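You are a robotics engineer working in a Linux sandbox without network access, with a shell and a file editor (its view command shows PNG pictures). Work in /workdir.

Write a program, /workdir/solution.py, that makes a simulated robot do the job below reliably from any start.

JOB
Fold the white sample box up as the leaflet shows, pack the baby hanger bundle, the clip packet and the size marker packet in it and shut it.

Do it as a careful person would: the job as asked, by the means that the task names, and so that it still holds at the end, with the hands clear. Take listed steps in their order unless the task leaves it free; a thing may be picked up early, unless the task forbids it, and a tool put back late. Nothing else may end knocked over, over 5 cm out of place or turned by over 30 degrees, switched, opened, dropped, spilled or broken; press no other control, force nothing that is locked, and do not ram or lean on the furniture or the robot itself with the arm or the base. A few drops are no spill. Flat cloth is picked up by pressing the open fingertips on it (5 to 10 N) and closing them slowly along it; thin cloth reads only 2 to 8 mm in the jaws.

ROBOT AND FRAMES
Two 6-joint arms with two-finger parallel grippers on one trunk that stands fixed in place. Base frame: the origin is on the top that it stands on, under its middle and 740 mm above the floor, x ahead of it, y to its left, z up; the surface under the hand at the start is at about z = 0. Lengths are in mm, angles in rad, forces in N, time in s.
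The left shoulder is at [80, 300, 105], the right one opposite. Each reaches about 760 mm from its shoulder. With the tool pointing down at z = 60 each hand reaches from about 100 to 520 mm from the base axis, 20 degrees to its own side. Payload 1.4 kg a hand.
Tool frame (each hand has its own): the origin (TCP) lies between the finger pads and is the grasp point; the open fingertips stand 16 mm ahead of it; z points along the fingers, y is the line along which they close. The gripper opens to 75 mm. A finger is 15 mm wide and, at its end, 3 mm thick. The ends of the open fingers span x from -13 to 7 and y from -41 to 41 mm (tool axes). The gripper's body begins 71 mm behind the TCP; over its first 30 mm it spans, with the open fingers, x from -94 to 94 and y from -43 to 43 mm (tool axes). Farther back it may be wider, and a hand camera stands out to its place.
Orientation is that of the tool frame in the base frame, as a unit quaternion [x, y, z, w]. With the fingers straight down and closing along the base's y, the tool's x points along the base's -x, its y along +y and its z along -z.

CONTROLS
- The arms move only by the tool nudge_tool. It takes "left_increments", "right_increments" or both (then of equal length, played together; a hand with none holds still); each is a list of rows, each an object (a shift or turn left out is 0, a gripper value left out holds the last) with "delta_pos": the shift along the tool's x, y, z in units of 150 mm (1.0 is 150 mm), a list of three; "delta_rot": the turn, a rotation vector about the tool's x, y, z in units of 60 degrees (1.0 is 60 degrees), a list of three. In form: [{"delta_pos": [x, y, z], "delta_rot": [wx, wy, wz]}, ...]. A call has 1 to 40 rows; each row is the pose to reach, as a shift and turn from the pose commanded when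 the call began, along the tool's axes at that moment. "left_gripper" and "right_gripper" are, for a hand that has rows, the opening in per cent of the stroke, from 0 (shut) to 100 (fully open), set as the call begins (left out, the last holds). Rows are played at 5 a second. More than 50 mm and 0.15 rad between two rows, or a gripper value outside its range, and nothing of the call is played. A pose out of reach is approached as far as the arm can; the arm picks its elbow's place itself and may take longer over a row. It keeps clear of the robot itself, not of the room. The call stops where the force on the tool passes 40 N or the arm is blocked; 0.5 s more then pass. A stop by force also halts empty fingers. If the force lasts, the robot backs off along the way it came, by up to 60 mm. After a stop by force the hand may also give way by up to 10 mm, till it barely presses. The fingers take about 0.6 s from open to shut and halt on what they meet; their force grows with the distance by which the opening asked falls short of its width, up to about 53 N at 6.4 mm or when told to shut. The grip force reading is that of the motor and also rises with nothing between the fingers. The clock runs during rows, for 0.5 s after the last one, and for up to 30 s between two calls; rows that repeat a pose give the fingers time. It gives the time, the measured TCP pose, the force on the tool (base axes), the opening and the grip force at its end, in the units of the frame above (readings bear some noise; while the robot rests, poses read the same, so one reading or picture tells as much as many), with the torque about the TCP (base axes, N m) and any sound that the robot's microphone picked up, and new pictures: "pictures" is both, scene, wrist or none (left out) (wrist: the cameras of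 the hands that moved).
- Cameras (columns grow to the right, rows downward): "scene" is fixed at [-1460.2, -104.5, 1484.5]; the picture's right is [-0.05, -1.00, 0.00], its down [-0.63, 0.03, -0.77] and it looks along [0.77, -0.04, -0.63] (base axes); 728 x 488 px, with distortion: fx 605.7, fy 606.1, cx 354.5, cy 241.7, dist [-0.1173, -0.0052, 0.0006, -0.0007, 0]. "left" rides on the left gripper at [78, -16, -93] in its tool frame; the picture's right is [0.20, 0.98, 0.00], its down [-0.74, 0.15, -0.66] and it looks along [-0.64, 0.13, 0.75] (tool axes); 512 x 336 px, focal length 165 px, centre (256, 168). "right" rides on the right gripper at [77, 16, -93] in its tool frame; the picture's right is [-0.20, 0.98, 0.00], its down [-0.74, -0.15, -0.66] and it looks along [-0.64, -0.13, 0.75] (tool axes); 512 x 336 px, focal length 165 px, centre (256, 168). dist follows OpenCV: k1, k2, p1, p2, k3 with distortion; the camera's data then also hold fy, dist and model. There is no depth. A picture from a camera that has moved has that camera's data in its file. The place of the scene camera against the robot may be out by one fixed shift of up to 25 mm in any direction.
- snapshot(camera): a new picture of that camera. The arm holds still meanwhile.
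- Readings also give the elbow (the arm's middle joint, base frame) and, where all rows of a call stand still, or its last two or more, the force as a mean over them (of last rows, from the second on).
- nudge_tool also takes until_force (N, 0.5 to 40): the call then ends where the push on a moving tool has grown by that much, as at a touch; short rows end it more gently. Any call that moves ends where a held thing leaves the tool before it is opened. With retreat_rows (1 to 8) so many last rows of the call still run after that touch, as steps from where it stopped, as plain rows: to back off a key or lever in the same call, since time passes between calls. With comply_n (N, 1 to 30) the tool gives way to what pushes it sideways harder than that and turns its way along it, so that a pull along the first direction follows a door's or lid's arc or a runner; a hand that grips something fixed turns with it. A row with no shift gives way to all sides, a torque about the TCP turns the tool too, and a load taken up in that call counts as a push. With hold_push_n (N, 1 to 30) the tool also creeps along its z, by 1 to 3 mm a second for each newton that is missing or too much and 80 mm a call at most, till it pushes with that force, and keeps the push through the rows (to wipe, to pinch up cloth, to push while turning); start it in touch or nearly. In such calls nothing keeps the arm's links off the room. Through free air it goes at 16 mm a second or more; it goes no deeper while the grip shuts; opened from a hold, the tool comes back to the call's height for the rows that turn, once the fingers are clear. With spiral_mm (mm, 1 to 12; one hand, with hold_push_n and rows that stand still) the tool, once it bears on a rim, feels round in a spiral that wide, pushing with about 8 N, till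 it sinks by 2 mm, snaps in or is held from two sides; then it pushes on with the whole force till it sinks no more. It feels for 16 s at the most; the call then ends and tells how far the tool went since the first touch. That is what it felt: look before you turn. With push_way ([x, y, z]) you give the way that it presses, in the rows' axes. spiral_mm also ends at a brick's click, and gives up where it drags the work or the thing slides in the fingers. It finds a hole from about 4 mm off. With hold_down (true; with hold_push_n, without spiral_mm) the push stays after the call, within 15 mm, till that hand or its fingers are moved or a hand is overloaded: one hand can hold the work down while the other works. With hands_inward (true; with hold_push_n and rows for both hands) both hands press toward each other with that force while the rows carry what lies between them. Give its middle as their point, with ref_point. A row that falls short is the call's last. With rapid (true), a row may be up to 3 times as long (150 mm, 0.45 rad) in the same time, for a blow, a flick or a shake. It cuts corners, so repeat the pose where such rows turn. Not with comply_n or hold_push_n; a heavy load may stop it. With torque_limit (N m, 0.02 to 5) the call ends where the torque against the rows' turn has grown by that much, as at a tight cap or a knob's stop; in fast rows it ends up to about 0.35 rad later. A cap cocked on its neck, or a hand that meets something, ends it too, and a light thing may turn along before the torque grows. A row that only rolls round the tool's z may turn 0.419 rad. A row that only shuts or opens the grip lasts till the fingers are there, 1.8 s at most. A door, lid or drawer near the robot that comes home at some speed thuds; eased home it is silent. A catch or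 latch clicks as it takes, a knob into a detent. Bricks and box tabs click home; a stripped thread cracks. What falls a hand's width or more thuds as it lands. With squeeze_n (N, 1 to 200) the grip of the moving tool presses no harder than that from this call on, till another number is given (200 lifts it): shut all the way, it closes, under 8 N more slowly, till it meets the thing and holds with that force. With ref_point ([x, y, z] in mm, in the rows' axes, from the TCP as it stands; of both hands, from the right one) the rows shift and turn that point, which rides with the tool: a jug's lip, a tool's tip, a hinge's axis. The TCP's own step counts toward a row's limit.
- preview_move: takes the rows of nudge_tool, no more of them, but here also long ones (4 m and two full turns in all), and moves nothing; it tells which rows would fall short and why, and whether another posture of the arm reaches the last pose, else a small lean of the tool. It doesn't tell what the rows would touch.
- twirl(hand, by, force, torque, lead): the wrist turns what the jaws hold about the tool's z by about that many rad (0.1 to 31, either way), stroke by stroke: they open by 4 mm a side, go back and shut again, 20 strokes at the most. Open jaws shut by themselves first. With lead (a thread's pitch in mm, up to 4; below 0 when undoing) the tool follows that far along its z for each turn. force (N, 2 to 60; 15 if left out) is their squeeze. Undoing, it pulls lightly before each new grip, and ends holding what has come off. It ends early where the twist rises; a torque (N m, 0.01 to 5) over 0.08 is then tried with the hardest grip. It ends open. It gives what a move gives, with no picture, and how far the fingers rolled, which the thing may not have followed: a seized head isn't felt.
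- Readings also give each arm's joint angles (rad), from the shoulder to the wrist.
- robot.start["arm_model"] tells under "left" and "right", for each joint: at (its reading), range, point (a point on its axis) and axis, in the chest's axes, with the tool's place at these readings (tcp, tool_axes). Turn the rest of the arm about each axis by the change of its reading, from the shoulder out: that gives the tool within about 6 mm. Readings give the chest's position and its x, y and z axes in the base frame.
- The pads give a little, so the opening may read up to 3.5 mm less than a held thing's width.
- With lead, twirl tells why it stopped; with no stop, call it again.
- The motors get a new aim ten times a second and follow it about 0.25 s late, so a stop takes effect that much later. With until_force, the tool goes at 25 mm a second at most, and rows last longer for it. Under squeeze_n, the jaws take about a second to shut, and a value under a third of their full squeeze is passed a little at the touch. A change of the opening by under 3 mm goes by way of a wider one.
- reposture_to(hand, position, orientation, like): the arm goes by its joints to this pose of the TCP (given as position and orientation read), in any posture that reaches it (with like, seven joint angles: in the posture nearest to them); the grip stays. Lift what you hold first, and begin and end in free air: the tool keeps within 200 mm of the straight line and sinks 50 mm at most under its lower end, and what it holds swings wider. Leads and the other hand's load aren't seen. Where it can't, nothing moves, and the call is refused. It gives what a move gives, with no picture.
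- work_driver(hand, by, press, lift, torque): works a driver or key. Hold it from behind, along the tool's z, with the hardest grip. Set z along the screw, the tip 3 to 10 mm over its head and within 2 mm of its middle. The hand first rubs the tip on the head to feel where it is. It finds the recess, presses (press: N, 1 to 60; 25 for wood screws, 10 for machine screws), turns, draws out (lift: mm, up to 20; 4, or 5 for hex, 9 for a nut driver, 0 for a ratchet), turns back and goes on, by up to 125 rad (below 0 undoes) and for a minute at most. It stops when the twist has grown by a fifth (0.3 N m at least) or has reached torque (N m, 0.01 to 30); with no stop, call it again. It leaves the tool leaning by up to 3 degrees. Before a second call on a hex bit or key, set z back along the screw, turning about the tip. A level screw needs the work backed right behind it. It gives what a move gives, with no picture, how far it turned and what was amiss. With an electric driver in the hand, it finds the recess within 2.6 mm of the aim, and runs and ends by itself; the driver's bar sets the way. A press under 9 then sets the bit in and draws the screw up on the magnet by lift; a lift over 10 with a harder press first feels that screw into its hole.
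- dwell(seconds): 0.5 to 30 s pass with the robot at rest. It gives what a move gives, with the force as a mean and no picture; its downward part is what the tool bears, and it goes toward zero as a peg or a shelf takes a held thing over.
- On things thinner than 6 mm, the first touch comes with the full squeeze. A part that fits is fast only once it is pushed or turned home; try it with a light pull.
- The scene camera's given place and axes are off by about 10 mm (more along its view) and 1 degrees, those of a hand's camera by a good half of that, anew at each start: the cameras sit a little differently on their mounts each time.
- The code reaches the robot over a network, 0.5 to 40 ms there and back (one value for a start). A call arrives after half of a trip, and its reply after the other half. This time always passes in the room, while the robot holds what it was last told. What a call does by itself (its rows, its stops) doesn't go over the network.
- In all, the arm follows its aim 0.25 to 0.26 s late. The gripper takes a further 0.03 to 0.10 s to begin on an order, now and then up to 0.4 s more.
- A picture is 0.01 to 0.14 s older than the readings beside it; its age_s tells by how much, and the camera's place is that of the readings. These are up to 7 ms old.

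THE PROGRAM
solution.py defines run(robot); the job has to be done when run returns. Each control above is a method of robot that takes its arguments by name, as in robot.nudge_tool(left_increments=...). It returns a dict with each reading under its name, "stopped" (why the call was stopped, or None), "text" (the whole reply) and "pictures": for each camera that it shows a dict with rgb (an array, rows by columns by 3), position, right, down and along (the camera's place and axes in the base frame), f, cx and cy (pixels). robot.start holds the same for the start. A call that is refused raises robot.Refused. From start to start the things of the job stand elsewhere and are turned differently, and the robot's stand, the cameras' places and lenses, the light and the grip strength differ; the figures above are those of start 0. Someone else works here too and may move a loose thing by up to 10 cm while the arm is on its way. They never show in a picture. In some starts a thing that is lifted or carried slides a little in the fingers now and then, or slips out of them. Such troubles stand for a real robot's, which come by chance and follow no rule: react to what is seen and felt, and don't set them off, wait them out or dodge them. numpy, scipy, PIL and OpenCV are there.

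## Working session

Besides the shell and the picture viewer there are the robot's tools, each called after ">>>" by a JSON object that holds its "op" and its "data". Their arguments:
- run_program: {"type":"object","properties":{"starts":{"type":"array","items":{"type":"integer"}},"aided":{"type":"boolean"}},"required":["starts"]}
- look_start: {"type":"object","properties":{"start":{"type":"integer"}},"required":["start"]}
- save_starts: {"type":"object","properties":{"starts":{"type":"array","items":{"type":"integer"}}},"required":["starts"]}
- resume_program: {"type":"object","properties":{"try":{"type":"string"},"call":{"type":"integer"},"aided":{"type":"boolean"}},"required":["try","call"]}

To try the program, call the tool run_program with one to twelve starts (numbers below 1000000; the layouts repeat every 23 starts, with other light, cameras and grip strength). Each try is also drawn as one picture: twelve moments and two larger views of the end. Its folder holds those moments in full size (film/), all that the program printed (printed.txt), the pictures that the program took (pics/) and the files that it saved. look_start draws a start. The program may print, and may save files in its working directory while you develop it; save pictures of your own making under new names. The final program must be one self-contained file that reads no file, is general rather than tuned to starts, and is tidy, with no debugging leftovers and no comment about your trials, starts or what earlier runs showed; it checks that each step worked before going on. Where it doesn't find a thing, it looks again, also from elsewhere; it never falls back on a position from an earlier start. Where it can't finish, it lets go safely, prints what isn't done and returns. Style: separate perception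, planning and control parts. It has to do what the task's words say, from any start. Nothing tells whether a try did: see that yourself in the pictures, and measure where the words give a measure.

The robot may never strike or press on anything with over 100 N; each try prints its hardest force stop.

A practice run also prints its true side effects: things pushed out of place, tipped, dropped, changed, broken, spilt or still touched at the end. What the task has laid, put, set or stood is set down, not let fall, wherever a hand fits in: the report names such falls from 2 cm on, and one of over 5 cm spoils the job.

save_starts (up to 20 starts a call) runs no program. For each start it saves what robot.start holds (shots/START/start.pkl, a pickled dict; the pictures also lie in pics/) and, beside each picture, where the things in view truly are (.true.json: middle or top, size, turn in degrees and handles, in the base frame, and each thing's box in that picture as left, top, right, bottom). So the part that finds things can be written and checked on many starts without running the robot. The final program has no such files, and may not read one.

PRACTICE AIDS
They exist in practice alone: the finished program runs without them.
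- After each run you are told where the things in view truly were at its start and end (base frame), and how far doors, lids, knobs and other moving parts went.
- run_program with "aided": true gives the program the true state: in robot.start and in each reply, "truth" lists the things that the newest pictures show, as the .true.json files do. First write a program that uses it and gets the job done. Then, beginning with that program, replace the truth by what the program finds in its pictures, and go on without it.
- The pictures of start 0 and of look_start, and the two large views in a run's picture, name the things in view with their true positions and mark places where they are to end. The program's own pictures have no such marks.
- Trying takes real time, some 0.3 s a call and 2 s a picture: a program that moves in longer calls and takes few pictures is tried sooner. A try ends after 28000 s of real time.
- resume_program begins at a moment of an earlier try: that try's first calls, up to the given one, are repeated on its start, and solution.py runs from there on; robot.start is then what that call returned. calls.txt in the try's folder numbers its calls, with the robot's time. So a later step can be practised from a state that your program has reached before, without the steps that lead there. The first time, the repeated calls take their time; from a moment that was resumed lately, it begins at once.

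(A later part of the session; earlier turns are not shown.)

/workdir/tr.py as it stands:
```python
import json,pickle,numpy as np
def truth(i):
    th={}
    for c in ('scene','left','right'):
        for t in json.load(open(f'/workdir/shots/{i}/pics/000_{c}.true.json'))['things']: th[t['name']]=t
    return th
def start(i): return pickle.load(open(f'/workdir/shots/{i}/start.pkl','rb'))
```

```bash
cd /workdir; cat src/g_job.py exp/dev.py dev.sh; cat v/h.py
```

```text
# ======================================================================================
# The job
# ======================================================================================

FRONT_PLACE = work_place(497, -85, 47)
BACK_PLACE = work_place(520, -65, 50)
WING_PLACE = work_place(700, -85, 50)
TUCK_PLACE = work_place(600, -45, 30)
PACKING_PLACE = work_place(570, -40, 30)
CLOSING_PLACE = work_place(390, -15, 33)
PARKING_PLACE = work_place(130, 160, 0)


class Job:
    def __init__(self, rig):
        self.rig, self.world = rig, rig.world
        self.eyes = Eyes(rig)
        self.hands = Hands(rig, self.eyes)

    def steps(self):
        return [('find the box and the things', self.find_all), ('make room for the box', self.make_room),
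                ('fold the sides up', self.fold_sides), ('crease the inner wall', self.crease_inner_wall),
                ('fold the front ears in', self.fold_front_ears), ('fold the front wall up', self.fold_front_wall),
                ('roll the inner wall over', self.lock_front), ('fold the back ears in', self.fold_back_ears),
                ('fold the wings', self.fold_wings), ('fold the tuck', self.fold_tuck),
                ('fold the back wall up', self.fold_back_wall), ('pack the things', self.pack),
                ('shut the lid', self.shut)]

    def angle(self, *names):
        return sum(self.world.box.angles[name] for name in names)

    def until(self, done, action, check, tries):
        """Repeat an action, and a look at what it did, till a condition holds."""
        for _ in range(tries):
            if done():
                return
            try:
                action()
            except Failure as trouble:
                print(f'trying again, as {trouble}')
                for arm in self.rig.arms.values():
                    if arm.hand == 'right' or arm.opening > 2:
                        self.hands.back_off(arm)
            check()
        if not done():
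            raise Failure(f'{tries} tries did not do it')

    def fold(self, names, least, action, tries, watch=()):
        """Repeat an action till some creases are seen to be folded by an angle in all."""
        spans = {name: 20 for name in watch} | {name: 60 if len(names) == 1 else 30 for name in names}
        self.until(lambda: self.angle(*names) >= least, action, lambda: self.eyes.look(spans), tries)

    def bring(self, wanted, actions):
        """Slide the box to where some actions are in reach."""
        world = self.world
        goal = choose_place(world, world.box, wanted, actions)
        self.until(lambda: np.all(np.less(gap(world.box.place, goal), (16, 5))), lambda: self.hands.slide(goal),
                   self.eyes.look, 8)

    def find_all(self):
        self.eyes.survey()
        for name in ITEMS:
            if not self.eyes.spot(name, self.eyes.surveyed):
                self.eyes.search(name)

    def footprints(self):
        """The box as it lies and, while it is flat, at the places where it will lie, each with a margin."""
        box, later = self.world.box, dict.fromkeys(SIDES + FRONT, 90.0)
        if box.angles['back wall'] > 10:
            return [(box.folded({'back wall': 0.0}), 15.0)]
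        return [(box, 15.0), (Box(FRONT_PLACE), 40.0), (Box(WING_PLACE, later), 50.0), (Box(TUCK_PLACE, later), 40.0)]

    def move_item(self, name, targets):
        """One move that brings a thing to one of the targets, or else nearer to the right hand."""
        world, arms = self.world, self.rig.arms
        start = world.items[name]
        if targets and transfer_choice(world, 'right', name, start, targets).best(world, alone=True)[0] < 2 * POOR:
            self.hands.rest(arms['left'])
            return self.hands.transfer(arms['right'], name, targets)
        sights = [card_sight(view, world.errors) for view in self.eyes.surveyed if view.hand]
        spots = parking_places(world, sights, name, self.footprints(), PARKING_PLACE)
        costs = {hand: transfer_choice(world, hand, name, start, spots).best(world, alone=True)[0] for hand in HANDS}
        hand = min(HANDS, key=lambda each: min(costs[each], 2 * POOR) + np.linalg.norm(start[:3, 3] - ARM_BASE[each]) / 50)
        self.hands.rest(arms[other_hand(hand)])
        if costs[hand] < 2 * POOR:
            return self.hands.transfer(arms[hand], name, spots)
        return self.hands.drag(arms[hand], name)

    def make_room(self):
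        def clear(name):
            points = self.world.item_points(name)
            return all(box_distance(points, box).min() > margin - 10 for box, margin in self.footprints())

        for name in ITEMS:
            self.until(lambda: clear(name), lambda: self.move_item(name, []), lambda: None, 6)
        self.hands.rest(self.hands.left)

    def lift(self, name, least, second_top=55):
        self.fold([name], least, lambda: self.hands.stroke(name, 60 if self.angle(name) < 15 else second_top), 6)

    def fold_sides(self):
        """Lift the sides that are in reach, so that the box can be slid by them to where the rest is in reach."""
        costs = {name: stroke_choice(self.world.box, name).best(self.world)[0] for name in SIDES}
        for name in sorted(SIDES, key=costs.get):
            if costs[name] <= max(1.0, min(costs.values())):
                self.lift(name, 48)
        self.bring(FRONT_PLACE, sides_choices)
        for name in SIDES:
            self.lift(name, 48)
            self.fold([name], 82, lambda: self.hands.bend_side(name), 3)

    def crease_inner_wall(self):
        self.bring(FRONT_PLACE, front_choices)
        self.fold(['wall top', 'inner wall'], 56, lambda: self.hands.stroke('inner wall', 60), 6)

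    def pinned(self, action, *arguments):
        self.hands.pin()
        action(*arguments)

    def fold_ears(self, names):
        for name in names[::-1]:
            self.fold([name], 78, lambda: self.pinned(self.hands.bend_ear, name), 5)

    def fold_front_ears(self):
        self.eyes.look(dict.fromkeys(FRONT_EARS, 30))
        self.fold_ears(FRONT_EARS)

    def fold_front_wall(self):
        self.fold(['front wall'], 12, lambda: self.pinned(self.hands.break_front), 3, ['inner wall'])
        self.fold(['front wall'], 38, lambda: self.pinned(self.hands.raise_front), 3, ['inner wall'])

    def lock_front(self):
        self.fold(['front wall'], 82, lambda: self.pinned(self.hands.roll_inner_wall), 4)

    def fold_back_ears(self):
        self.eyes.look(dict.fromkeys(BACK_EARS, 30))
        self.bring(BACK_PLACE, lambda box: [ear_choice(box, name) for name in BACK_EARS] + [pin_choice(box)])
        self.fold_ears(BACK_EARS)
        self.hands.rest(self.hands.left)

    def fold_wings(self):
        self.bring(WING_PLACE, lambda box: [choice(box, name) for name in WINGS for choice in (stroke_choice, wing_choice)])
        for name in WINGS[::-1]:
            self.lift(name, 46)
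            self.fold([name], 86, lambda: self.hands.bend_wing(name), 3)

    def fold_tuck(self):
        self.bring(TUCK_PLACE, lambda box: [stroke_choice(box, 'tuck')])
        self.lift('tuck', 45, 40)

    def fold_back_wall(self):
        self.bring(PACKING_PLACE, lambda box: [tip_choice(box)])
        self.fold(['back wall'], 22, self.hands.tip, 3)

    def packed(self, name):
        points = apply(inverse(self.world.box.place), self.world.item_points(name))
        return np.all(np.abs(points[:, :2]) < (110, 88))

    def pack(self):
        for name in ITEMS:
            self.until(lambda: self.packed(name),
                       lambda: self.move_item(name, [self.world.box.place @ shift(z=CARD) @ place for place in PACKED[name]]),
                       lambda: None, 7)

    def shut(self):
        pass


def run(robot):
    job = Job(Rig(robot, World()))
    steps = job.steps()
    for index, (_, step) in enumerate(steps):
        try:
            step()
        except Failure as trouble:
            print(f'Gave up, as {trouble}. Not done: {", ".join(what for what, _ in steps[index:])}.')
            break


# ---------------- development wrapper ----------------
import pickle,os,sys,time,traceback,glob
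np.set_printoptions(suppress=True,precision=1,linewidth=220)
CFG=dict(assist=True,first=0,last=99,resume=None,verbose=True)
def I(v): return '['+' '.join(str(int(round(x))) for x in v)+']'
def NM(t): return t['name'].replace('white sample box','').replace('lid flap','tuck').strip() or 'box'
def AB(n): return ''.join(w[0] for w in n.split())
def UV(T): p=apply(turn(Z,43),T[:3,3]);return '(%.0f %.0f %.0f)'%(p[0],p[1],yaw_of(T))
class D: n=0;th={};clock=0;log=[];shown={};job=None;brief=[];lines=open('full.txt','w')
def say(*a,brief=False):
    t=' '.join(map(str,a));D.lines.write(f'{D.n} {t}\n');D.lines.flush()
    if brief: D.brief.append(f'{D.n} {t}'[:200])
_print=print
def print(*a): say(*a,brief=True)
class Proxy:
    def __init__(s,r): s.r=r;s.start=r.start;s.Refused=r.Refused;s.note(r.start)
    def note(s,r):
        if r.get('truth'): D.th=D.th|{NM(t):t for t in r['truth']}
        D.clock=r.get('clock',D.clock)
    def __getattr__(s,k):
        def f(**a):
            r=getattr(s.r,k)(**a);D.n+=1;s.note(r)
            for l in r['text'].split('\n'):
                if 'heard' in l or 'short by' in l: say('  !!',l[:170],brief='click' not in l)
            return r
        return f
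def true_box():
    b=D.th.get('box')
    return b and Box(flat_pose(*b['centre'][:2],b['yaw']),{n:t['now'] for n,t in D.th.items() if 'now' in t and n in PANELS})
def true_place(n): t=D.th.get(n);return t and flat_pose(*t['centre'][:2],t['yaw'])
def tell(tag,a):
    tb=true_box() or a.rig.world.box
    if not tb: return
    Bi=inverse(tb.place);R=Bi[:3,:3];T=a.tool
    ch={n:v for n,v in tb.angles.items() if abs(v-D.shown.get(n,0))>1.0};D.shown.update(ch)
    bs=UV(tb.place)+(f" t{D.th['box']['tilt']}" if D.th.get('box',{}).get('tilt') else '')
    say(f"  {a.hand[0]}:{tag} tip{I(apply(Bi@T,FINGERTIP))} e{I(R@(T[:3,3]-a.aim[:3,3]))}{gap(T,a.aim)[1]:.0f}d F{I(R@a.force)} g{a.opening:.1f}",bs if bs!=D.shown.get('bs') else '',*[f'{AB(n)}={v:.0f}' for n,v in ch.items()]);D.shown['bs']=bs
def patch(cls,name):
    def deco(f):
        old=getattr(cls,name);setattr(cls,name,lambda *a,**k:f(old,*a,**k))
    return deco
@patch(Rig,'send')
def _(old,s,rows,**o):
    fr=[f for f in traceback.extract_stack() if f.name not in('<lambda>','_','play','move','stay','follow','send')][-1]
    try: old(s,rows,**o)
    finally:
        for h in rows: tell(f'{fr.name}:{fr.lineno}',s.arms[h])
@patch(Rig,'view')
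def _(old,s,camera):
    v=old(s,camera);v.n=D.n;w=s.world
    rec=dict(n=D.n,camera=camera,picture=D.pic|{'rgb':cv2.imencode('.png',v.rgb)[1]},screens=v.screens,joints=v.joints,opening=s.arms[camera].opening if v.hand else 0,th=D.th)
    os.makedirs('views',exist_ok=True);pickle.dump(rec,open(f'views/{D.n:04d}.pkl','wb'));return v
@patch(View,'__init__')
def _(old,s,picture,*a,**k): D.pic=dict(picture);old(s,picture,*a,**k)
def state(w): return dict(box=w.box and (w.box.place,w.box.angles),leaflet=w.leaflet,items=dict(w.items),errors=dict(w.errors))
def box_error(b):
    t=true_box()
    if not t: return '',False
    d=inverse(t.place)@b.place;e={n:b.angles[n]-t.angles[n] for n in CREASES}
    bad=np.hypot(*d[:2,3])>5 or abs(yaw_of(d))>2 or max(abs(v) for n,v in e.items() if n not in('wall top','inner wall'))>10 or abs(e['wall top']+e['inner wall'])>12
    return 'err(%.1f %.1f %.1f) '%(d[0,3],d[1,3],yaw_of(d))+' '.join(f'{AB(n)}{t.angles[n]:.0f}{v:+.0f}' for n,v in e.items() if abs(v)>2.5),bad
@patch(Eyes,'read')
def _(old,s,views,spans):
    t=time.process_time();st=state(s.world);f=old(s,views,spans);D.fit=f
    D.log.append(dict(kind='read',views=[v.n for v in views],spans=spans,world=st,th=D.th));pickle.dump(D.log,open('log.pkl','wb'))
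    say('   read',[v.n for v in views],'agree %.2f/%.0f'%(f.agreement(),f.weights.sum()),'doubt',*['%s%.1f'%(AB(n) if n!='yaw' else 'w',v) for n,v in f.doubt.items() if n in spans or n in('x','y','yaw')],box_error(f.box)[0],'cpu%.1f'%(time.process_time()-t));return f
@patch(Eyes,'look')
def _(old,s,*a,**k):
    try: old(s,*a,**k)
    except Failure as e:
        if not(CFG['assist'] and true_box()): raise
        say('LOOK FAILED',e,brief=True);s.world.box=true_box()
    txt,bad=box_error(s.world.box)
    if bad:
        say('BAD look',txt,brief=True)
        if CFG['assist']: s.world.box=true_box()
def item_error(w,name):
    t=true_place(name)
    if t is None or name not in w.items: return ''
    d=inverse(t)@w.items[name];return 'err(%.1f %.1f %.1f)'%(d[0,3],d[1,3],wrap(2*yaw_of(d))/2 if ITEMS[name].solid else yaw_of(d))
@patch(Eyes,'check')
def _(old,s,hand,name):
    D.log.append(dict(kind='check',views=[D.n+1],name=name,world=state(s.world),th=D.th));old(s,hand,name);say('   check',name,UV(s.world.items[name]),item_error(s.world,name))
@patch(Eyes,'spot')
def _(old,s,name,views,*a):
    D.log.append(dict(kind='spot',views=[v.n for v in views],name=name,world=state(s.world),th=D.th))
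    r=old(s,name,views,*a);say('   spot',name,r,UV(s.world.items[name]) if r else '',item_error(s.world,name));return r
@patch(Eyes,'calibrate')
def _(old,s,hands):
    w=s.world;hand=hands[-1];say(' before',hand,box_error(w.box)[0])
    r=old(s,hands);say(' calibrated',*[w.errors[h] for h in hands],box_error(w.box)[0]);return r
_fl=find_leaflet
def find_leaflet(*a):
    r=_fl(*a);t=true_place('leaflet')
    if t is not None:
        say(' leaflet',UV(r),UV(t))
        if gap(r,t)[0]>25 or gap(r,t)[1]>6:
            say('BAD leaflet',UV(r),UV(t),brief=True)
            if CFG['assist']: return t
    return r
@patch(Choice,'best')
def _(old,s,*a,**k):
    r=old(s,*a,**k)
    if len(a)==1 and not k: say('   choice %.1f'%r[0],r[1])
    return r
for _n in [n for n in vars(Hands) if n[0]!='_' and n not in('choose','approach','expect','pinch','take_panel','leave_panel','take_wall','leave_wall','hover')]:
    @patch(Hands,_n)
    def _(old,s,*a,**k):
        checkpoint(old.__name__);say(' >',old.__name__,*[x if isinstance(x,(str,int,float)) else UV(x) if getattr(x,'shape',0)==(4,4) else getattr(x,'hand','') for x in a]);return old(s,*a,**k)
def checkpoint(tag):
    j=D.job;os.makedirs('ck',exist_ok=True)
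    pickle.dump(dict(n=D.n,step=D.step,tag=tag,world=state(j.world),th=D.th,clicks=j.rig.clicks,home=D.home,surveyed=[v.n for v in j.eyes.surveyed],arms={h:{k:v for k,v in vars(a).items() if k!='rig'} for h,a in j.rig.arms.items()}),open(f'ck/{D.n:04d}.pkl','wb'))
def load_view(folder,n):
    r=pickle.load(open(f'{folder}/views/{n:04d}.pkl','rb'));v=View(r['picture']|{'rgb':cv2.imdecode(r['picture']['rgb'],1)},r['screens'],r['camera'] if r['camera'] in HANDS else None,r['joints'],r['opening']);v.n=n;return v
def set_state(w,st): w.box=st['box'] and Box(*st['box']);w.leaflet=st['leaflet'];w.items=dict(st['items']);w.errors=dict(st['errors'])
def run(robot):
    t0=time.time();D.step=0;D.home=os.getcwd();ck=None
    if CFG['resume']: ck=pickle.load(open('/workdir/runs/%s/ck/%04d.pkl'%CFG['resume'],'rb'));D.n=ck['n'];D.th=ck['th']
    job=D.job=Job(Rig(Proxy(robot),World()))
    if ck:
        set_state(job.world,ck['world']);D.step=ck['step'];D.home=ck['home'];job.eyes.surveyed=[load_view(D.home,n) for n in ck['surveyed']]
        for h,a in job.rig.arms.items():
            for k in('goal','lead','give','command'): setattr(a,k,ck['arms'][h][k])
        job.rig.wait(.5)
    try:
        if 'experiment' in globals(): experiment(job)
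        else:
            if ck and job.world.box: job.eyes.look()
            for D.step,(what,step) in list(enumerate(job.steps()))[max(D.step,CFG['first']):CFG['last']+1]:
                checkpoint('step');say('==',D.step,what,'t%.0f'%D.clock);step()
            D.step+=1
        checkpoint('end');say('END',brief=True)
    except Exception as e:
        say('FAIL step',D.step,repr(e),[(f.name,f.lineno) for f in traceback.extract_tb(e.__traceback__) if f.name not in('_','<lambda>')][1:],brief=True);say(traceback.format_exc())
    pickle.dump(D.log,open('log.pkl','wb'))
    import resource
    say('sim %.0f real %.0f cpu %.0f mem %.0f'%(D.clock,time.time()-t0,time.process_time(),resource.getrusage(0).ru_maxrss/1024),brief=True)
    _print('\n'.join(D.brief[-8:]))
#!/bin/sh
# usage: dev.sh "python statements for CFG" [experiment file]
cd /workdir; cat src/[a-g]_*.py exp/dev.py $2 > solution.py; echo "CFG.update($1)" >> solution.py; python3 -m py_compile solution.py
import os;os.chdir('/workdir/v');import sys;sys.path.insert(0,'/workdir/v');sys.path.insert(0,'/workdir')
from solution import *
import solution as S;print=S._print
def CK(folder,n=None):
    folder=folder if '/' in folder else '/workdir/runs/'+folder
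    f=sorted(glob.glob(folder+'/ck/*'));f=[x for x in f if n is None or int(x[-8:-4])<=n][-1]
    ck=pickle.load(open(f,'rb'));w=World();set_state(w,ck['world']);D.th=ck['th']
    for h,a in ck['arms'].items(): w.bodies[h]=standing_spheres(h,a['read']+np.radians(w.errors[h][:6]),a['opening'])
    return w,ck
def why(c,w,n=3):
    q=joints_for(c.hand,c.tools);m=joint_margin(q);K=c.key_costs(w)
    for i in np.argsort(K.sum(1)+c.dislikes-1e-3*m.min(1))[:n]:
        print(c.options[i],'cost',K[i],'margin',m[i].round());k=m[i].argmin();print('    q',np.degrees(q[i,k]).round(),'clear',[int(w.clearance(c.hand,q[i,k],key.opening,key.box,key.touched)) for k,key in enumerate(c.keys) if m[i,k]>-80],'own',self_clearance(c.hand,q[i]).round())
```

```bash
cd /workdir; for d in runs/057*; do echo $d; tail -2 $d/full.txt; ls $d/views | wc -l; tail -1 $d/calls.txt; done; grep -n "def resync" -A12 exp/lib.py; grep -n "def close_a" -A70 exp/lib.py; nproc; uptime; ps aux --sort=-%cpu | head -5
```

```text
runs/057_start12

152 sim 326 real 483 cpu 103 mem 253
55
152 325.6 s snapshot
runs/057_start2

579 sim 1529 real 2538 cpu 625 mem 253
177
579 1528.8 s snapshot
runs/057_start8

651 sim 1782 real 2913 cpu 756 mem 260
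213
651 1781.6 s nudge_tool
329:def close_a(s):
330-    b=s.see();a0=b.angles['back wall'];P=b.place;L,R=s.arms['left'],s.arms['right']
331-    ig=['front wall','inner wall','wall top','left front ear','right front ear']
332-    st=best(s,'right',[Style(a,l,f) for a in (-60,-30,0,30) for l in (-45,-30,-15,0,15,30,45) for f in (0,1)],lambda st:[(wall_tool(b,'front wall',st),10,lid_state(b,a),ig) for a in (a0,60,90,118)]+[(shift(*-30*P[:3,1])@wall_tool(b,'front wall',st,72),30,lid_state(b,118),ig)])
333-    s.travel('right',wall_tool(b,'front wall',st,80),36,squeeze_n=200);s.move('right',wall_tool(b,'front wall',st),speed=60);s.grip('right',0,hold=5,squeeze_n=25);s.tell('grip')
334-    b=s.see();P=b.place
335-    def TL(o,a,off=1.5):
336-        x,yaw,roll,p0,p1=o;k=np.clip((a-a0)/(135-a0),0,1)
337-        return pointing(P,apply(lid_state(b,a).panel('tuck'),(x,18,-off)),p0+(p1-p0)*k,yaw,roll)
338-    h='left';o=best(s,h,list(itertools.product((20,35),(0,-15),(-100,-70,70,100),(15,30,45),(30,40,50))),lambda o:[(TL(o,a0,22),0,b)]+[(TL(o,a),0,lid_state(b,a)) for a in (a0,60,90,118,135)])
339-    s.travel(h,TL(o,a0,22),0,squeeze_n=200);s.tell('behind',h);F=np.zeros(3)
340-    def go(angles,F):
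341-        for a in angles:
342-            n=lid_state(b,a).panel('tuck')[:3,2]
343-            F=s.follow(h,TL(o,a),n*np.dot(F,n),ways=(n,),speed=90,limit=5,hold=1);s.tell(f'lid{a}',h);print('    F',P[:3,:3].T@F)
344-        return F
345-    F=go((a0+5,50,65,80,92,104,112,118),F)
346-    s.grip('right',30,hold=1,squeeze_n=200);s.move('right',[wall_tool(b,'front wall',st,72),shift(*(-P[:3,1]*110))@wall_tool(b,'front wall',st,72)]);s.tell('away')
347-    F=go((127,135),F);s.snap('scene');s.tell('a')
348-    if type(s.robot).__name__=='Fake': s.th['back wall']['now']=90;s.th['lid']['now']=45
349-def close_b(s):
350-    b=s.see();P=b.place;L,R=s.arms['left'],s.arms['right'];a1=b.angles['back wall']+b.angles['lid'];t0=b.angles['tuck'];h='right';Rm=P[:3,:3]
351-    def TR(o,a,th,tilt,off=1.5,dy=0):
352-        x,l,r=o[:3];return pose(Rm,apply(lid_state(b,a).folded({'tuck':th}).panel('tuck'),(x,32,-off))+Rm[:,1]*dy)@turn(X,tilt)@turn(Y,l)@turn(Z,r-90)@DOWN@shift(*-NOSE)
353-    o=best(s,h,list(itertools.product((-50,-35),(-30,-20,-10,0),(-30,0,30),(-10,-25),(12,))),lambda o:[(TR(o,a1,t0,o[3],20),0,lid_state(b,a1)),(TR(o,a1,t0,o[3]),0,lid_state(b,a1)),(TR(o,158,t0,0),0,lid_state(b,158)),(TR(o,158,110,o[4]),0,lid_state(b,158),['tuck','lid'],(Rm[:,1]*7,NOSE)),(TR(o,170,104,o[4]),0,lid_state(b,170),['tuck','lid'],(Rm[:,1]*7,NOSE))])
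354-    s.travel(h,TR(o,a1,t0,o[3],22),0);s.tell('above');n=b.panel('tuck')[:3,2]
355-    F=s.follow(h,TR(o,a1+3,t0,o[3]),n*1.5,NOSE,ways=(n,),speed=50,limit=4,hold=1);s.tell('on')
356-    s.move('left',shift(*(Z*22+Rm[:,1]*25))@L.aim);s.tell('off','left');s.w.box=lid_state(b,a1+3)
357-    ol=best(s,'left',list(itertools.product((-15,),(58,65),(0,),(0,))),lambda o:[(pointing(P,apply(P,(o[0],y,40)),*o[1:]),70,s.w.box) for y in (125,105)])
358-    SL=lambda y:pointing(P,apply(P,(ol[0],y,40)),*ol[1:])
359-    s.travel('left',SL(125),70);s.move('left',SL(96),speed=50,hold=1);s.tell('stop','left')
360-    for a in (148,158):
361-        n=lid_state(b,a).panel('tuck')[:3,2]
362-        F=s.follow(h,TR(o,a,t0,o[3]*(158-a)/23),-Z*abs(F[2]),NOSE,ways=(Z,),speed=60,limit=4,hold=1);s.tell(f'a{a}');print('    F',Rm.T@F)
363-    ways=np.array([Rm[:,1],Z])
364-    for a,th,tilt in ((158,72,4),(158,86,8),(158,100,12),(158,112,12),(158,112,12),(164,108,12),(170,104,12)):
365-        dy=(apply(inverse(P)@L.tool,FINGERTIP)[1]-96)
366-        path=R.line([TR(o,a,th,tilt,dy=dy)],40,25);path+=path[-1:]*(3-len(path))
367-        both(s,{'right':(path,(F,NOSE)),'left':([L.goal+L.offsets]*3,(-Rm[:,1]*max(0,F@Rm[:,1]-1),FINGERTIP))})
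368-        dy=(apply(inverse(P)@L.tool,FINGERTIP)[1]-96);miss=apply(TR(o,a,th,tilt,dy=dy),NOSE)-apply(R.tool,NOSE)
369-        F=F+ways.T@np.linalg.solve(ways@compliance(h,R.joints,NOSE)@ways.T,ways@miss);s.tell(f'a{a} t{th}');print('    F',Rm.T@F,'dy %.1f'%dy)
370-    s.snap('scene');s.tell('b')
2
 02:34:01 up  8:25,  0 users,  load average: 0.01, 0.23, 0.46
USER       PID %CPU %MEM    VSZ   RSS TTY      STAT START   TIME COMMAND
agent     8640  8.3  0.0   5936  3264 ?        S    02:34   0:00 bash /dev/fd/3
root         1  0.2  0.3  69272 14080 ?        S<Ll Dec21   1:30 /process_api --firecracker-init --addr 0.0.0.0:2024 --max-ws-buffer-size 32768 --block-local-connections --log-vsock-port 5002 --control-vsock-port 5001 --listen-vsock-port 2024 --tcp-readiness-only --auth-required
root      5879  0.0  0.0      0     0 ?        I    Dec21   0:01 [kworker/0:0-virtio_vsock]
```

```bash
cd /workdir; cat exp/fake.py; cat all.sh; cat v/cal.py | head -60
```

```text
# kinematic stand-in robot with rendered pictures: python3 exp/fake.py START [blind]
import sys,os,traceback,copy;sys.path.insert(0,'/workdir')
k=int(sys.argv[1]);blind='blind' in sys.argv;os.makedirs(f'/workdir/v/fake{k}',exist_ok=True);os.chdir(f'/workdir/v/fake{k}')
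import solution as S,numpy as np,cv2
from solution import *
from tr import truth,start
print=S._print
def P(t): return flat_pose(*t['centre'][:2],t['yaw'])
class Fake:
    class Refused(Exception): pass
    def __init__(s):
        s.start=dict(start(k));t=truth(k);s.r={a:b for a,b in s.start.items() if a!='pictures'};s.r['stopped']=None;s.r['text']=''
        s.box=Box(P(t['white sample box']));s.leaflet=P(t['leaflet']) if 'leaflet' in t else work_place(500,260,-43);s.items={n:P(t[n]) for n in ITEMS}
        rg=np.random.default_rng(k);s.dq={h:np.radians(rg.uniform(-2.5,2.5,6))*(not blind) for h in HANDS};s.mount={};s.cmd={}
        for h in HANDS:
            s.cmd[h]=s.T(h);p=s.start['pictures'][h];s.mount[h]=inverse(s.T(h))@pose(Rotation.from_matrix(np.stack([p['right'],p['down'],p['along']],1)).as_matrix(),p['position'])
    def T(s,h): return pose(Rotation.from_quat(s.r[h+'_orientation']).as_matrix(),s.r[h+'_position'])
    def out(s):
        if S.D.job and (S.D.step>0 or S.CFG['resume']): w=S.D.job.world;s.box=w.box;s.items|=w.items
        tr=[dict(name='white sample box',centre=s.box.place[:3,3],yaw=yaw_of(s.box.place),tilt=0)]+[dict(name=n,now=a) for n,a in s.box.angles.items()]+[dict(name=n,centre=T[:3,3],yaw=yaw_of(T)) for n,T in (s.items|{'leaflet':s.leaflet}).items()]
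        return dict(s.r,truth=tr)
    def snapshot(s,camera):
        o=s.out();p=dict(s.start['pictures'][camera])
        if camera in HANDS and not blind:
            G=s.T(camera)@s.mount[camera];p.update(position=G[:3,3],right=G[:3,0],down=G[:3,1],along=G[:3,2])
            C=tool_pose(camera,joints_for(camera,s.T(camera))+s.dq[camera])@s.mount[camera]
            g=np.stack(np.meshgrid(np.arange(512),np.arange(336)),-1).reshape(-1,2);rays=unit(np.c_[(g-(255.5,167.5))/p['f'],np.ones(len(g))])@C[:3,:3].T
            d=np.where(rays[:,2]<0,-C[2,3]/rays[:,2],1e5);im=np.where((d<1500)[:,None],(72,90,104),(60,55,45)).astype(float)
            col={'baby hanger bundle':(150,75,102),'clip packet':(70,125,80),'size marker packet':(190,110,56)}
            for sh,c in [(placed_shape(s.box.place,s.box.shape()),(205,200,182)),(placed_shape(s.leaflet,LEAFLET),(205,200,182))]+[(placed_shape(T,ITEMS[n].shape),col[n]) for n,T in s.items.items()]:
                for f,sl in sh:
                    pts=apply(f,sl.outline);m=pts.mean(0)-C[:3,3];r=np.linalg.norm(pts-pts.mean(0),axis=1).max()+10;al=rays@m;ix=np.flatnonzero(m@m-al**2<r*r)
                    e=sl.depth(f,C[:3,3],rays[ix]);hit=e<d[ix];ix=ix[hit];d[ix]=e[hit]
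                    z=apply(inverse(f),C[:3,3]+rays[ix]*e[hit,None])[:,2];im[ix]=np.array(c)*np.where((np.abs(z)<1.49)&isinstance(sl,Panel),.55,.85+.15*abs(f[2,2]))[:,None]
            p['rgb']=cv2.GaussianBlur(im.reshape(336,512,3),(0,0),.8).astype(np.uint8)
        return dict(o,pictures={camera:p})
    def dwell(s,seconds): s.r['clock']+=seconds;return s.out()
    def nudge_tool(s,**a):
        names=[f.name for f in traceback.extract_stack()];s.r['text']=''
        for h in HANDS:
            if h+'_increments' in a:
                L=T0=s.cmd[h];rows=a[h+'_increments'];assert len(rows)<=40;s.r['clock']+=len(rows)*.2+.5;worst=(99,99)
                for w in rows:
                    T=T0@pose(Rotation.from_rotvec(np.array(w['delta_rot'])*np.pi/3).as_matrix(),np.array(w['delta_pos'])*150);d,an=gap(L,T);assert d<50 and an<8.59,(d,an);L=T
                    q=joints_for(h,T);worst=np.minimum(worst,(joint_margin(q),self_clearance(h,q)))
                if worst[0]<.05 or worst[1]<-3: S.say('LIMIT',h,worst,[n for n in names if n in vars(Hands) or n in vars(Eyes)],brief=True)
                s.cmd[h]=T;A=S.D.job.rig.arms[h];T=tool_pose(h,A.goal)
                s.r[h+'_position']=T[:3,3];s.r[h+'_orientation']=Rotation.from_matrix(T[:3,:3]).as_quat()
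                if h+'_gripper' in a:
                    g=a[h+'_gripper']*.75
                    if g==0: g=50 if 'stroke' in names or 'break_front' in names else {'b':6,'c':45,'s':40}[Fake.held[0]] if 'transfer' in names else 3
                    s.r[h+'_grip_width']=g
                    if g==10.2: s.r['text']='heard: click, click'
        return s.out()
@patch(Hands,'transfer')
def _(old,s,arm,name,*a): Fake.held=name;old(s,arm,name,*a)
@patch(Hands,'roll_inner_wall')
def _(old,s): old(s);s.expect({n:89.5 for n in FRONT+FRONT_EARS+SIDES})
f=Fake()
if blind:
    def survey(s):
        w=s.world;w.box,w.leaflet,w.items=f.box,f.leaflet,dict(f.items)
        for h in HANDS: s.arms[h].travel(pan_posture(h,-75 if h=='right' else 0))
    Eyes.survey=survey;Eyes.spot=lambda *a:True;Eyes.look=Eyes.glance=Eyes.check=lambda *a,**k:None
    S.table_share=lambda sights,p:(apply(turn(Z,43),p)[...,1]>-240).mean(-1)
S.run(f)
#!/bin/sh
export OPENBLAS_NUM_THREADS=1
echo $* | tr ' ' '\n' | xargs -P2 -I{} sh -c 'python3 exp/fake.py {} blind > v/o{}.txt 2>&1'
for k in $*; do echo "$k: $(grep -v '^[0-9]* END' v/o$k.txt | cut -c1-110 | tail -4 | tr '\n' '|') high: $(grep -a -B3 'choice \([4-9]\|[0-9][0-9][0-9]*\)\.' v/fake$k/full.txt | grep -a '>\|choice' | grep -av '> pin\|> rest' | awk '/>/{a=$3" "$4" "$5} /choice/{if ($3>=4) printf "%s:%s; ",a,$3}')"; done
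from scipy.optimize import least_squares
def tbox(th):
    b=th['box'];return Box(flat_pose(*b['centre'][:2],b['yaw']),{n:t['now'] for n,t in th.items() if 'now' in t and n in PANELS})
def observe(folder):
    w,ck=CK(folder);out=[]
    folder='/workdir/runs/'+folder
    for f in sorted(glob.glob(folder+'/views/*')):
        n=int(f[-8:-4]);r=pickle.load(open(f,'rb'))
        if r['camera']=='scene' or 'box' not in r['th'] or r['th']['box'].get('tilt'): continue
        v=load_view(folder,n);box=tbox(r['th']);fr=box.frames();C=v.camera(w.errors)@np.eye(4)
        C=inverse(w0(w,folder))@C
        for reach in (14,9,5,3,2):
            e=Edges(v,C,fr,w.leaflet).match(reach)
            if e.found.sum()<25: break
            J=np.array([(e.moved(C@small_motion(d),fr)-e.moved(C,fr))/.01 for d in .01*np.eye(6)]).T;s=np.zeros(6)
            for k in range(6):
                W=e.found*e.weights/(1+((J@s-e.misses)/max(.5,reach/(1.5+k)))**2)**2
                H=J.T@(J*W[:,None])+np.diag([.1]*3+[.01]*3);s=np.linalg.solve(H,J.T@(W*e.misses))
            C=C@small_motion(s)
        else:
            ok=e.found&(np.abs(J@s-e.misses)<1.2)&e.outline
            if ok.sum()<25: continue
            out.append(dict(n=n,hand=v.hand,q=v.joints,mount=v.mount,f=v.focal,c=v.centre,P=placed(fr,e.panel,e.points)[ok],px=(e.pixels+e.misses[:,None]*e.normals)[ok],N=e.normals[ok],w=e.weights[ok],C=C,B=box.place,flat=max(abs(a) for a in box.angles.values())<2,res=np.sqrt(np.mean((J@s-e.misses)[ok]**2)),panel=e.panel[ok]))
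    return out
def w0(w,folder):
    w1,ck=CK(folder,int(sorted(glob.glob(folder+'/ck/*'))[1][-8:-4]));return w1.box.place@inverse(tbox(ck['th']).place)

def cam(o,x,extra=None):
    q=o['q']+np.radians(x[:6])
    if extra: q=q+np.radians(extra(o,x[12:]))
    return tool_pose(o['hand'],q)@o['mount']@small_motion(x[6:12])
def resid(o,C,df=0,dc=(0,0),k=0,bias=0):
    l=apply(inverse(C),o['P']);u=l[:,:2]/l[:,2:];u=u*(1+k*(u**2).sum(1,keepdims=True))
    return (((u*(o['f']+df)+o['c']+dc-o['px'])*o['N']).sum(1)+bias)*np.sqrt(o['w'])

def gn(f,x,it=5,sc=.5):
    for _ in range(it):
        r=f(x);J=np.array([(f(x+d)-r)/.01 for d in .01*np.eye(len(x))]).T;W=1/np.sqrt(1+(r/sc)**2)
        x=x-np.linalg.solve(J.T@(J*W[:,None]),J.T@(W*r))
    return x,f(x)
def grav(hand,q):
    p,a,T=chain(hand,q)
    masses=[(1,(p[1]+p[2])/2,1.5),(2,(p[2]+p[3])/2,1.0),(3,(p[3]+p[4])/2,.47),(4,p[4]+20*a[5],.4),(5,p[5]+70*a[5],.7)]
    return np.array([sum(np.cross(c-p[j],-9.81*m*Z)@a[j] for k,c,m in masses if k>=j)/1000 for j in range(6)])
def chain2(hand,q,dl):
    T=shift(*ARM_BASE[hand])@small_motion(np.r_[dl[0:2],0,dl[2:5]])
    L=LINKS.astype(float).copy();L[1,0]+=dl[5];L[2,2]+=dl[6];L[3,2]+=dl[7];L[4,2]+=dl[8]
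    for k in range(6): T=T@shift(*L[k])@turn(JOINT_AXES[k],np.degrees(q[k]))
    return T@shift(*WRIST_TO_TCP)
def twist(C0,C1):
    d=inverse(C0)@C1;return np.r_[np.degrees(rotation_vector(d[:3,:3])),d[:3,3]]
def framesq(hand,q):
    T=shift(*ARM_BASE[hand]);F=[T]
    for k in range(6): T=T@shift(*LINKS[k])@turn(JOINT_AXES[k],np.degrees(q[k]));F.append(T)
    return F
def prep(o,hand='right'):
    C=o['C'];r=resid(o,C);J=np.array([(resid(o,C@small_motion(d))-r)/.001 for d in .001*np.eye(6)]).T
    H=J.T@J/.3**2/2;cov=np.linalg.inv(H+np.diag([.1]*3+[.01]*3))+np.diag([.05**2]*3+[.3**2]*3)
    o['cov']=cov;o['L']=np.linalg.cholesky(np.linalg.inv(cov)).T
def adj(F,C):
```

```bash
cd /workdir; grep -rn "resync" exp/*.py | head -5; grep -n "def resync" -A14 exp/*.py | head -40; grep -n "short" runs/057*/full.txt | head; grep -n "stopped" runs/057*/full.txt | head -20
```

```text
exp/dbg.py:35:    def resync(s,h):
exp/lib.py:45:        if np.abs(a.read-a.goal).max()>np.radians(2.5): print('  resync',np.degrees(a.read-a.goal));a.restart()
exp/x10.py:2:    g=Job(robot);g.setup(prev='022_start12');h='right';A=g.arms[h];g.resync(h);b=g.see();g.tell('s')
exp/x11.py:10:    g=Job(robot);g.setup(prev='030_start12');h='right';A=g.arms[h];g.resync(h);b=g.see();g.tell('s')
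exp/x12.py:2:    g=Job(robot);g.setup(prev='031_start12');h='right';A=g.arms[h];g.move(h,shift(z=45)@A.aim);g.resync(h);g.snap('right');b=g.see();g.tell('s')
exp/dbg.py:35:    def resync(s,h):
exp/dbg.py-36-        for d in (1,-1,1,-1):
exp/dbg.py-37-            r=s.robot.nudge_tool(**{h+'_increments':[{'delta_pos':[0,0,-d*12/150],'delta_rot':[0,0,0]}]},until_force=0.5);s.n+=1;Rig.take(s,r)
exp/dbg.py-38-            if r['stopped']: break
exp/dbg.py-39-        s.arms[h].restart()
exp/dbg.py-40-    def play(s,h,*a,**k): s.lasth=h;return Rig.play(s,h,*a,**k)
exp/dbg.py-41-def run(robot):
exp/dbg.py-42-    try: main(robot)
exp/dbg.py-43-    except Failure as e:
exp/dbg.py-44-        import traceback;print("FAIL",e,[(f.name,f.lineno) for f in traceback.extract_tb(e.__traceback__)][2:])
runs/057_start8/full.txt:100:102   !! right hand out of reach, approached as far as the arm can: row 1 (row 1: joint 4 at its end (1 is at the shoulder); short by 4.0 mm and 0.017 rad)
runs/057_start8/full.txt:752:649   !! left hand out of reach, approached as far as the arm can: row 2 (row 2: the arm would meet the other arm; short by 13.0 mm and 0.0 rad)
runs/057_start8/full.txt:754:649 trying again, as a move fell short
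runs/057_start8/full.txt:757:651   !! right hand out of reach, approached as far as the arm can: row 1 (row 1: the arm would meet the other arm; short by 6.0 mm and 0.0 rad)
runs/057_start8/full.txt:759:651 FAIL step 6 Failure('a move fell short') [('lock_front', 2194), ('fold', 2112), ('until', 2104), ('back_off', 1799), ('move', 1592), ('play', 1589), ('send', 1517)]
runs/057_start8/full.txt:792:    raise Failure('a move fell short')
runs/057_start8/full.txt:793:<run_path>.Failure: a move fell short
runs/057_start8/full.txt:832:    raise Failure('a move fell short')
runs/057_start8/full.txt:833:<run_path>.Failure: a move fell short
runs/057_start12/full.txt:75:79 trying again, as a move was stopped: stopped in row 2 (right hand): the force on the tool passed its limit at 40 N (the readings are from after the stop); the commanded pose is now the measured one
runs/057_start12/full.txt:91:89 trying again, as a move was stopped: stopped in row 3 (right hand): the force on the tool passed its limit at 40 N (the readings are from after the stop); the commanded pose is now the measured one
runs/057_start12/full.txt:146:130 trying again, as a move was stopped: stopped in row 2 (right hand): the force on the tool passed its limit at 40 N (the readings are from after the stop); the commanded pose is now the measured one
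runs/057_start2/full.txt:155:136 trying again, as a move was stopped: stopped in row 1 (right hand): the force on the tool passed its limit at 40 N (the readings are from after the stop); the commanded pose is now the measured one
runs/057_start2/full.txt:557:486 trying again, as a move was stopped: stopped in row 4 (right hand): the held thing left the tool; the commanded pose is now the measured one
runs/057_start2/full.txt:590:513 trying again, as a move was stopped: stopped in row 4 (right hand): the held thing left the tool; the commanded pose is now the measured one
runs/057_start2/full.txt:624:541 trying again, as a move was stopped: stopped in row 4 (right hand): the held thing left the tool; the commanded pose is now the measured one
runs/057_start2/full.txt:657:568 trying again, as a move was stopped: stopped in row 4 (right hand): the held thing left the tool; the commanded pose is now the measured one
runs/057_start8/full.txt:62:74 trying again, as a move was stopped: stopped in row 5 (right hand): the force on the tool passed its limit at 40 N (the readings are from after the stop); the commanded pose is now the measured one
runs/057_start8/full.txt:641:554 trying again, as a move was stopped: stopped in row 3 (left hand): the force on the tool passed its limit at 40 N (the readings are from after the stop); the commanded pose is now the measured one
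runs/057_start8/full.txt:737:637 trying again, as a move was stopped: stopped in row 4 (right hand): the arm was blocked (hand on something outside); the commanded pose is now the measured one
```

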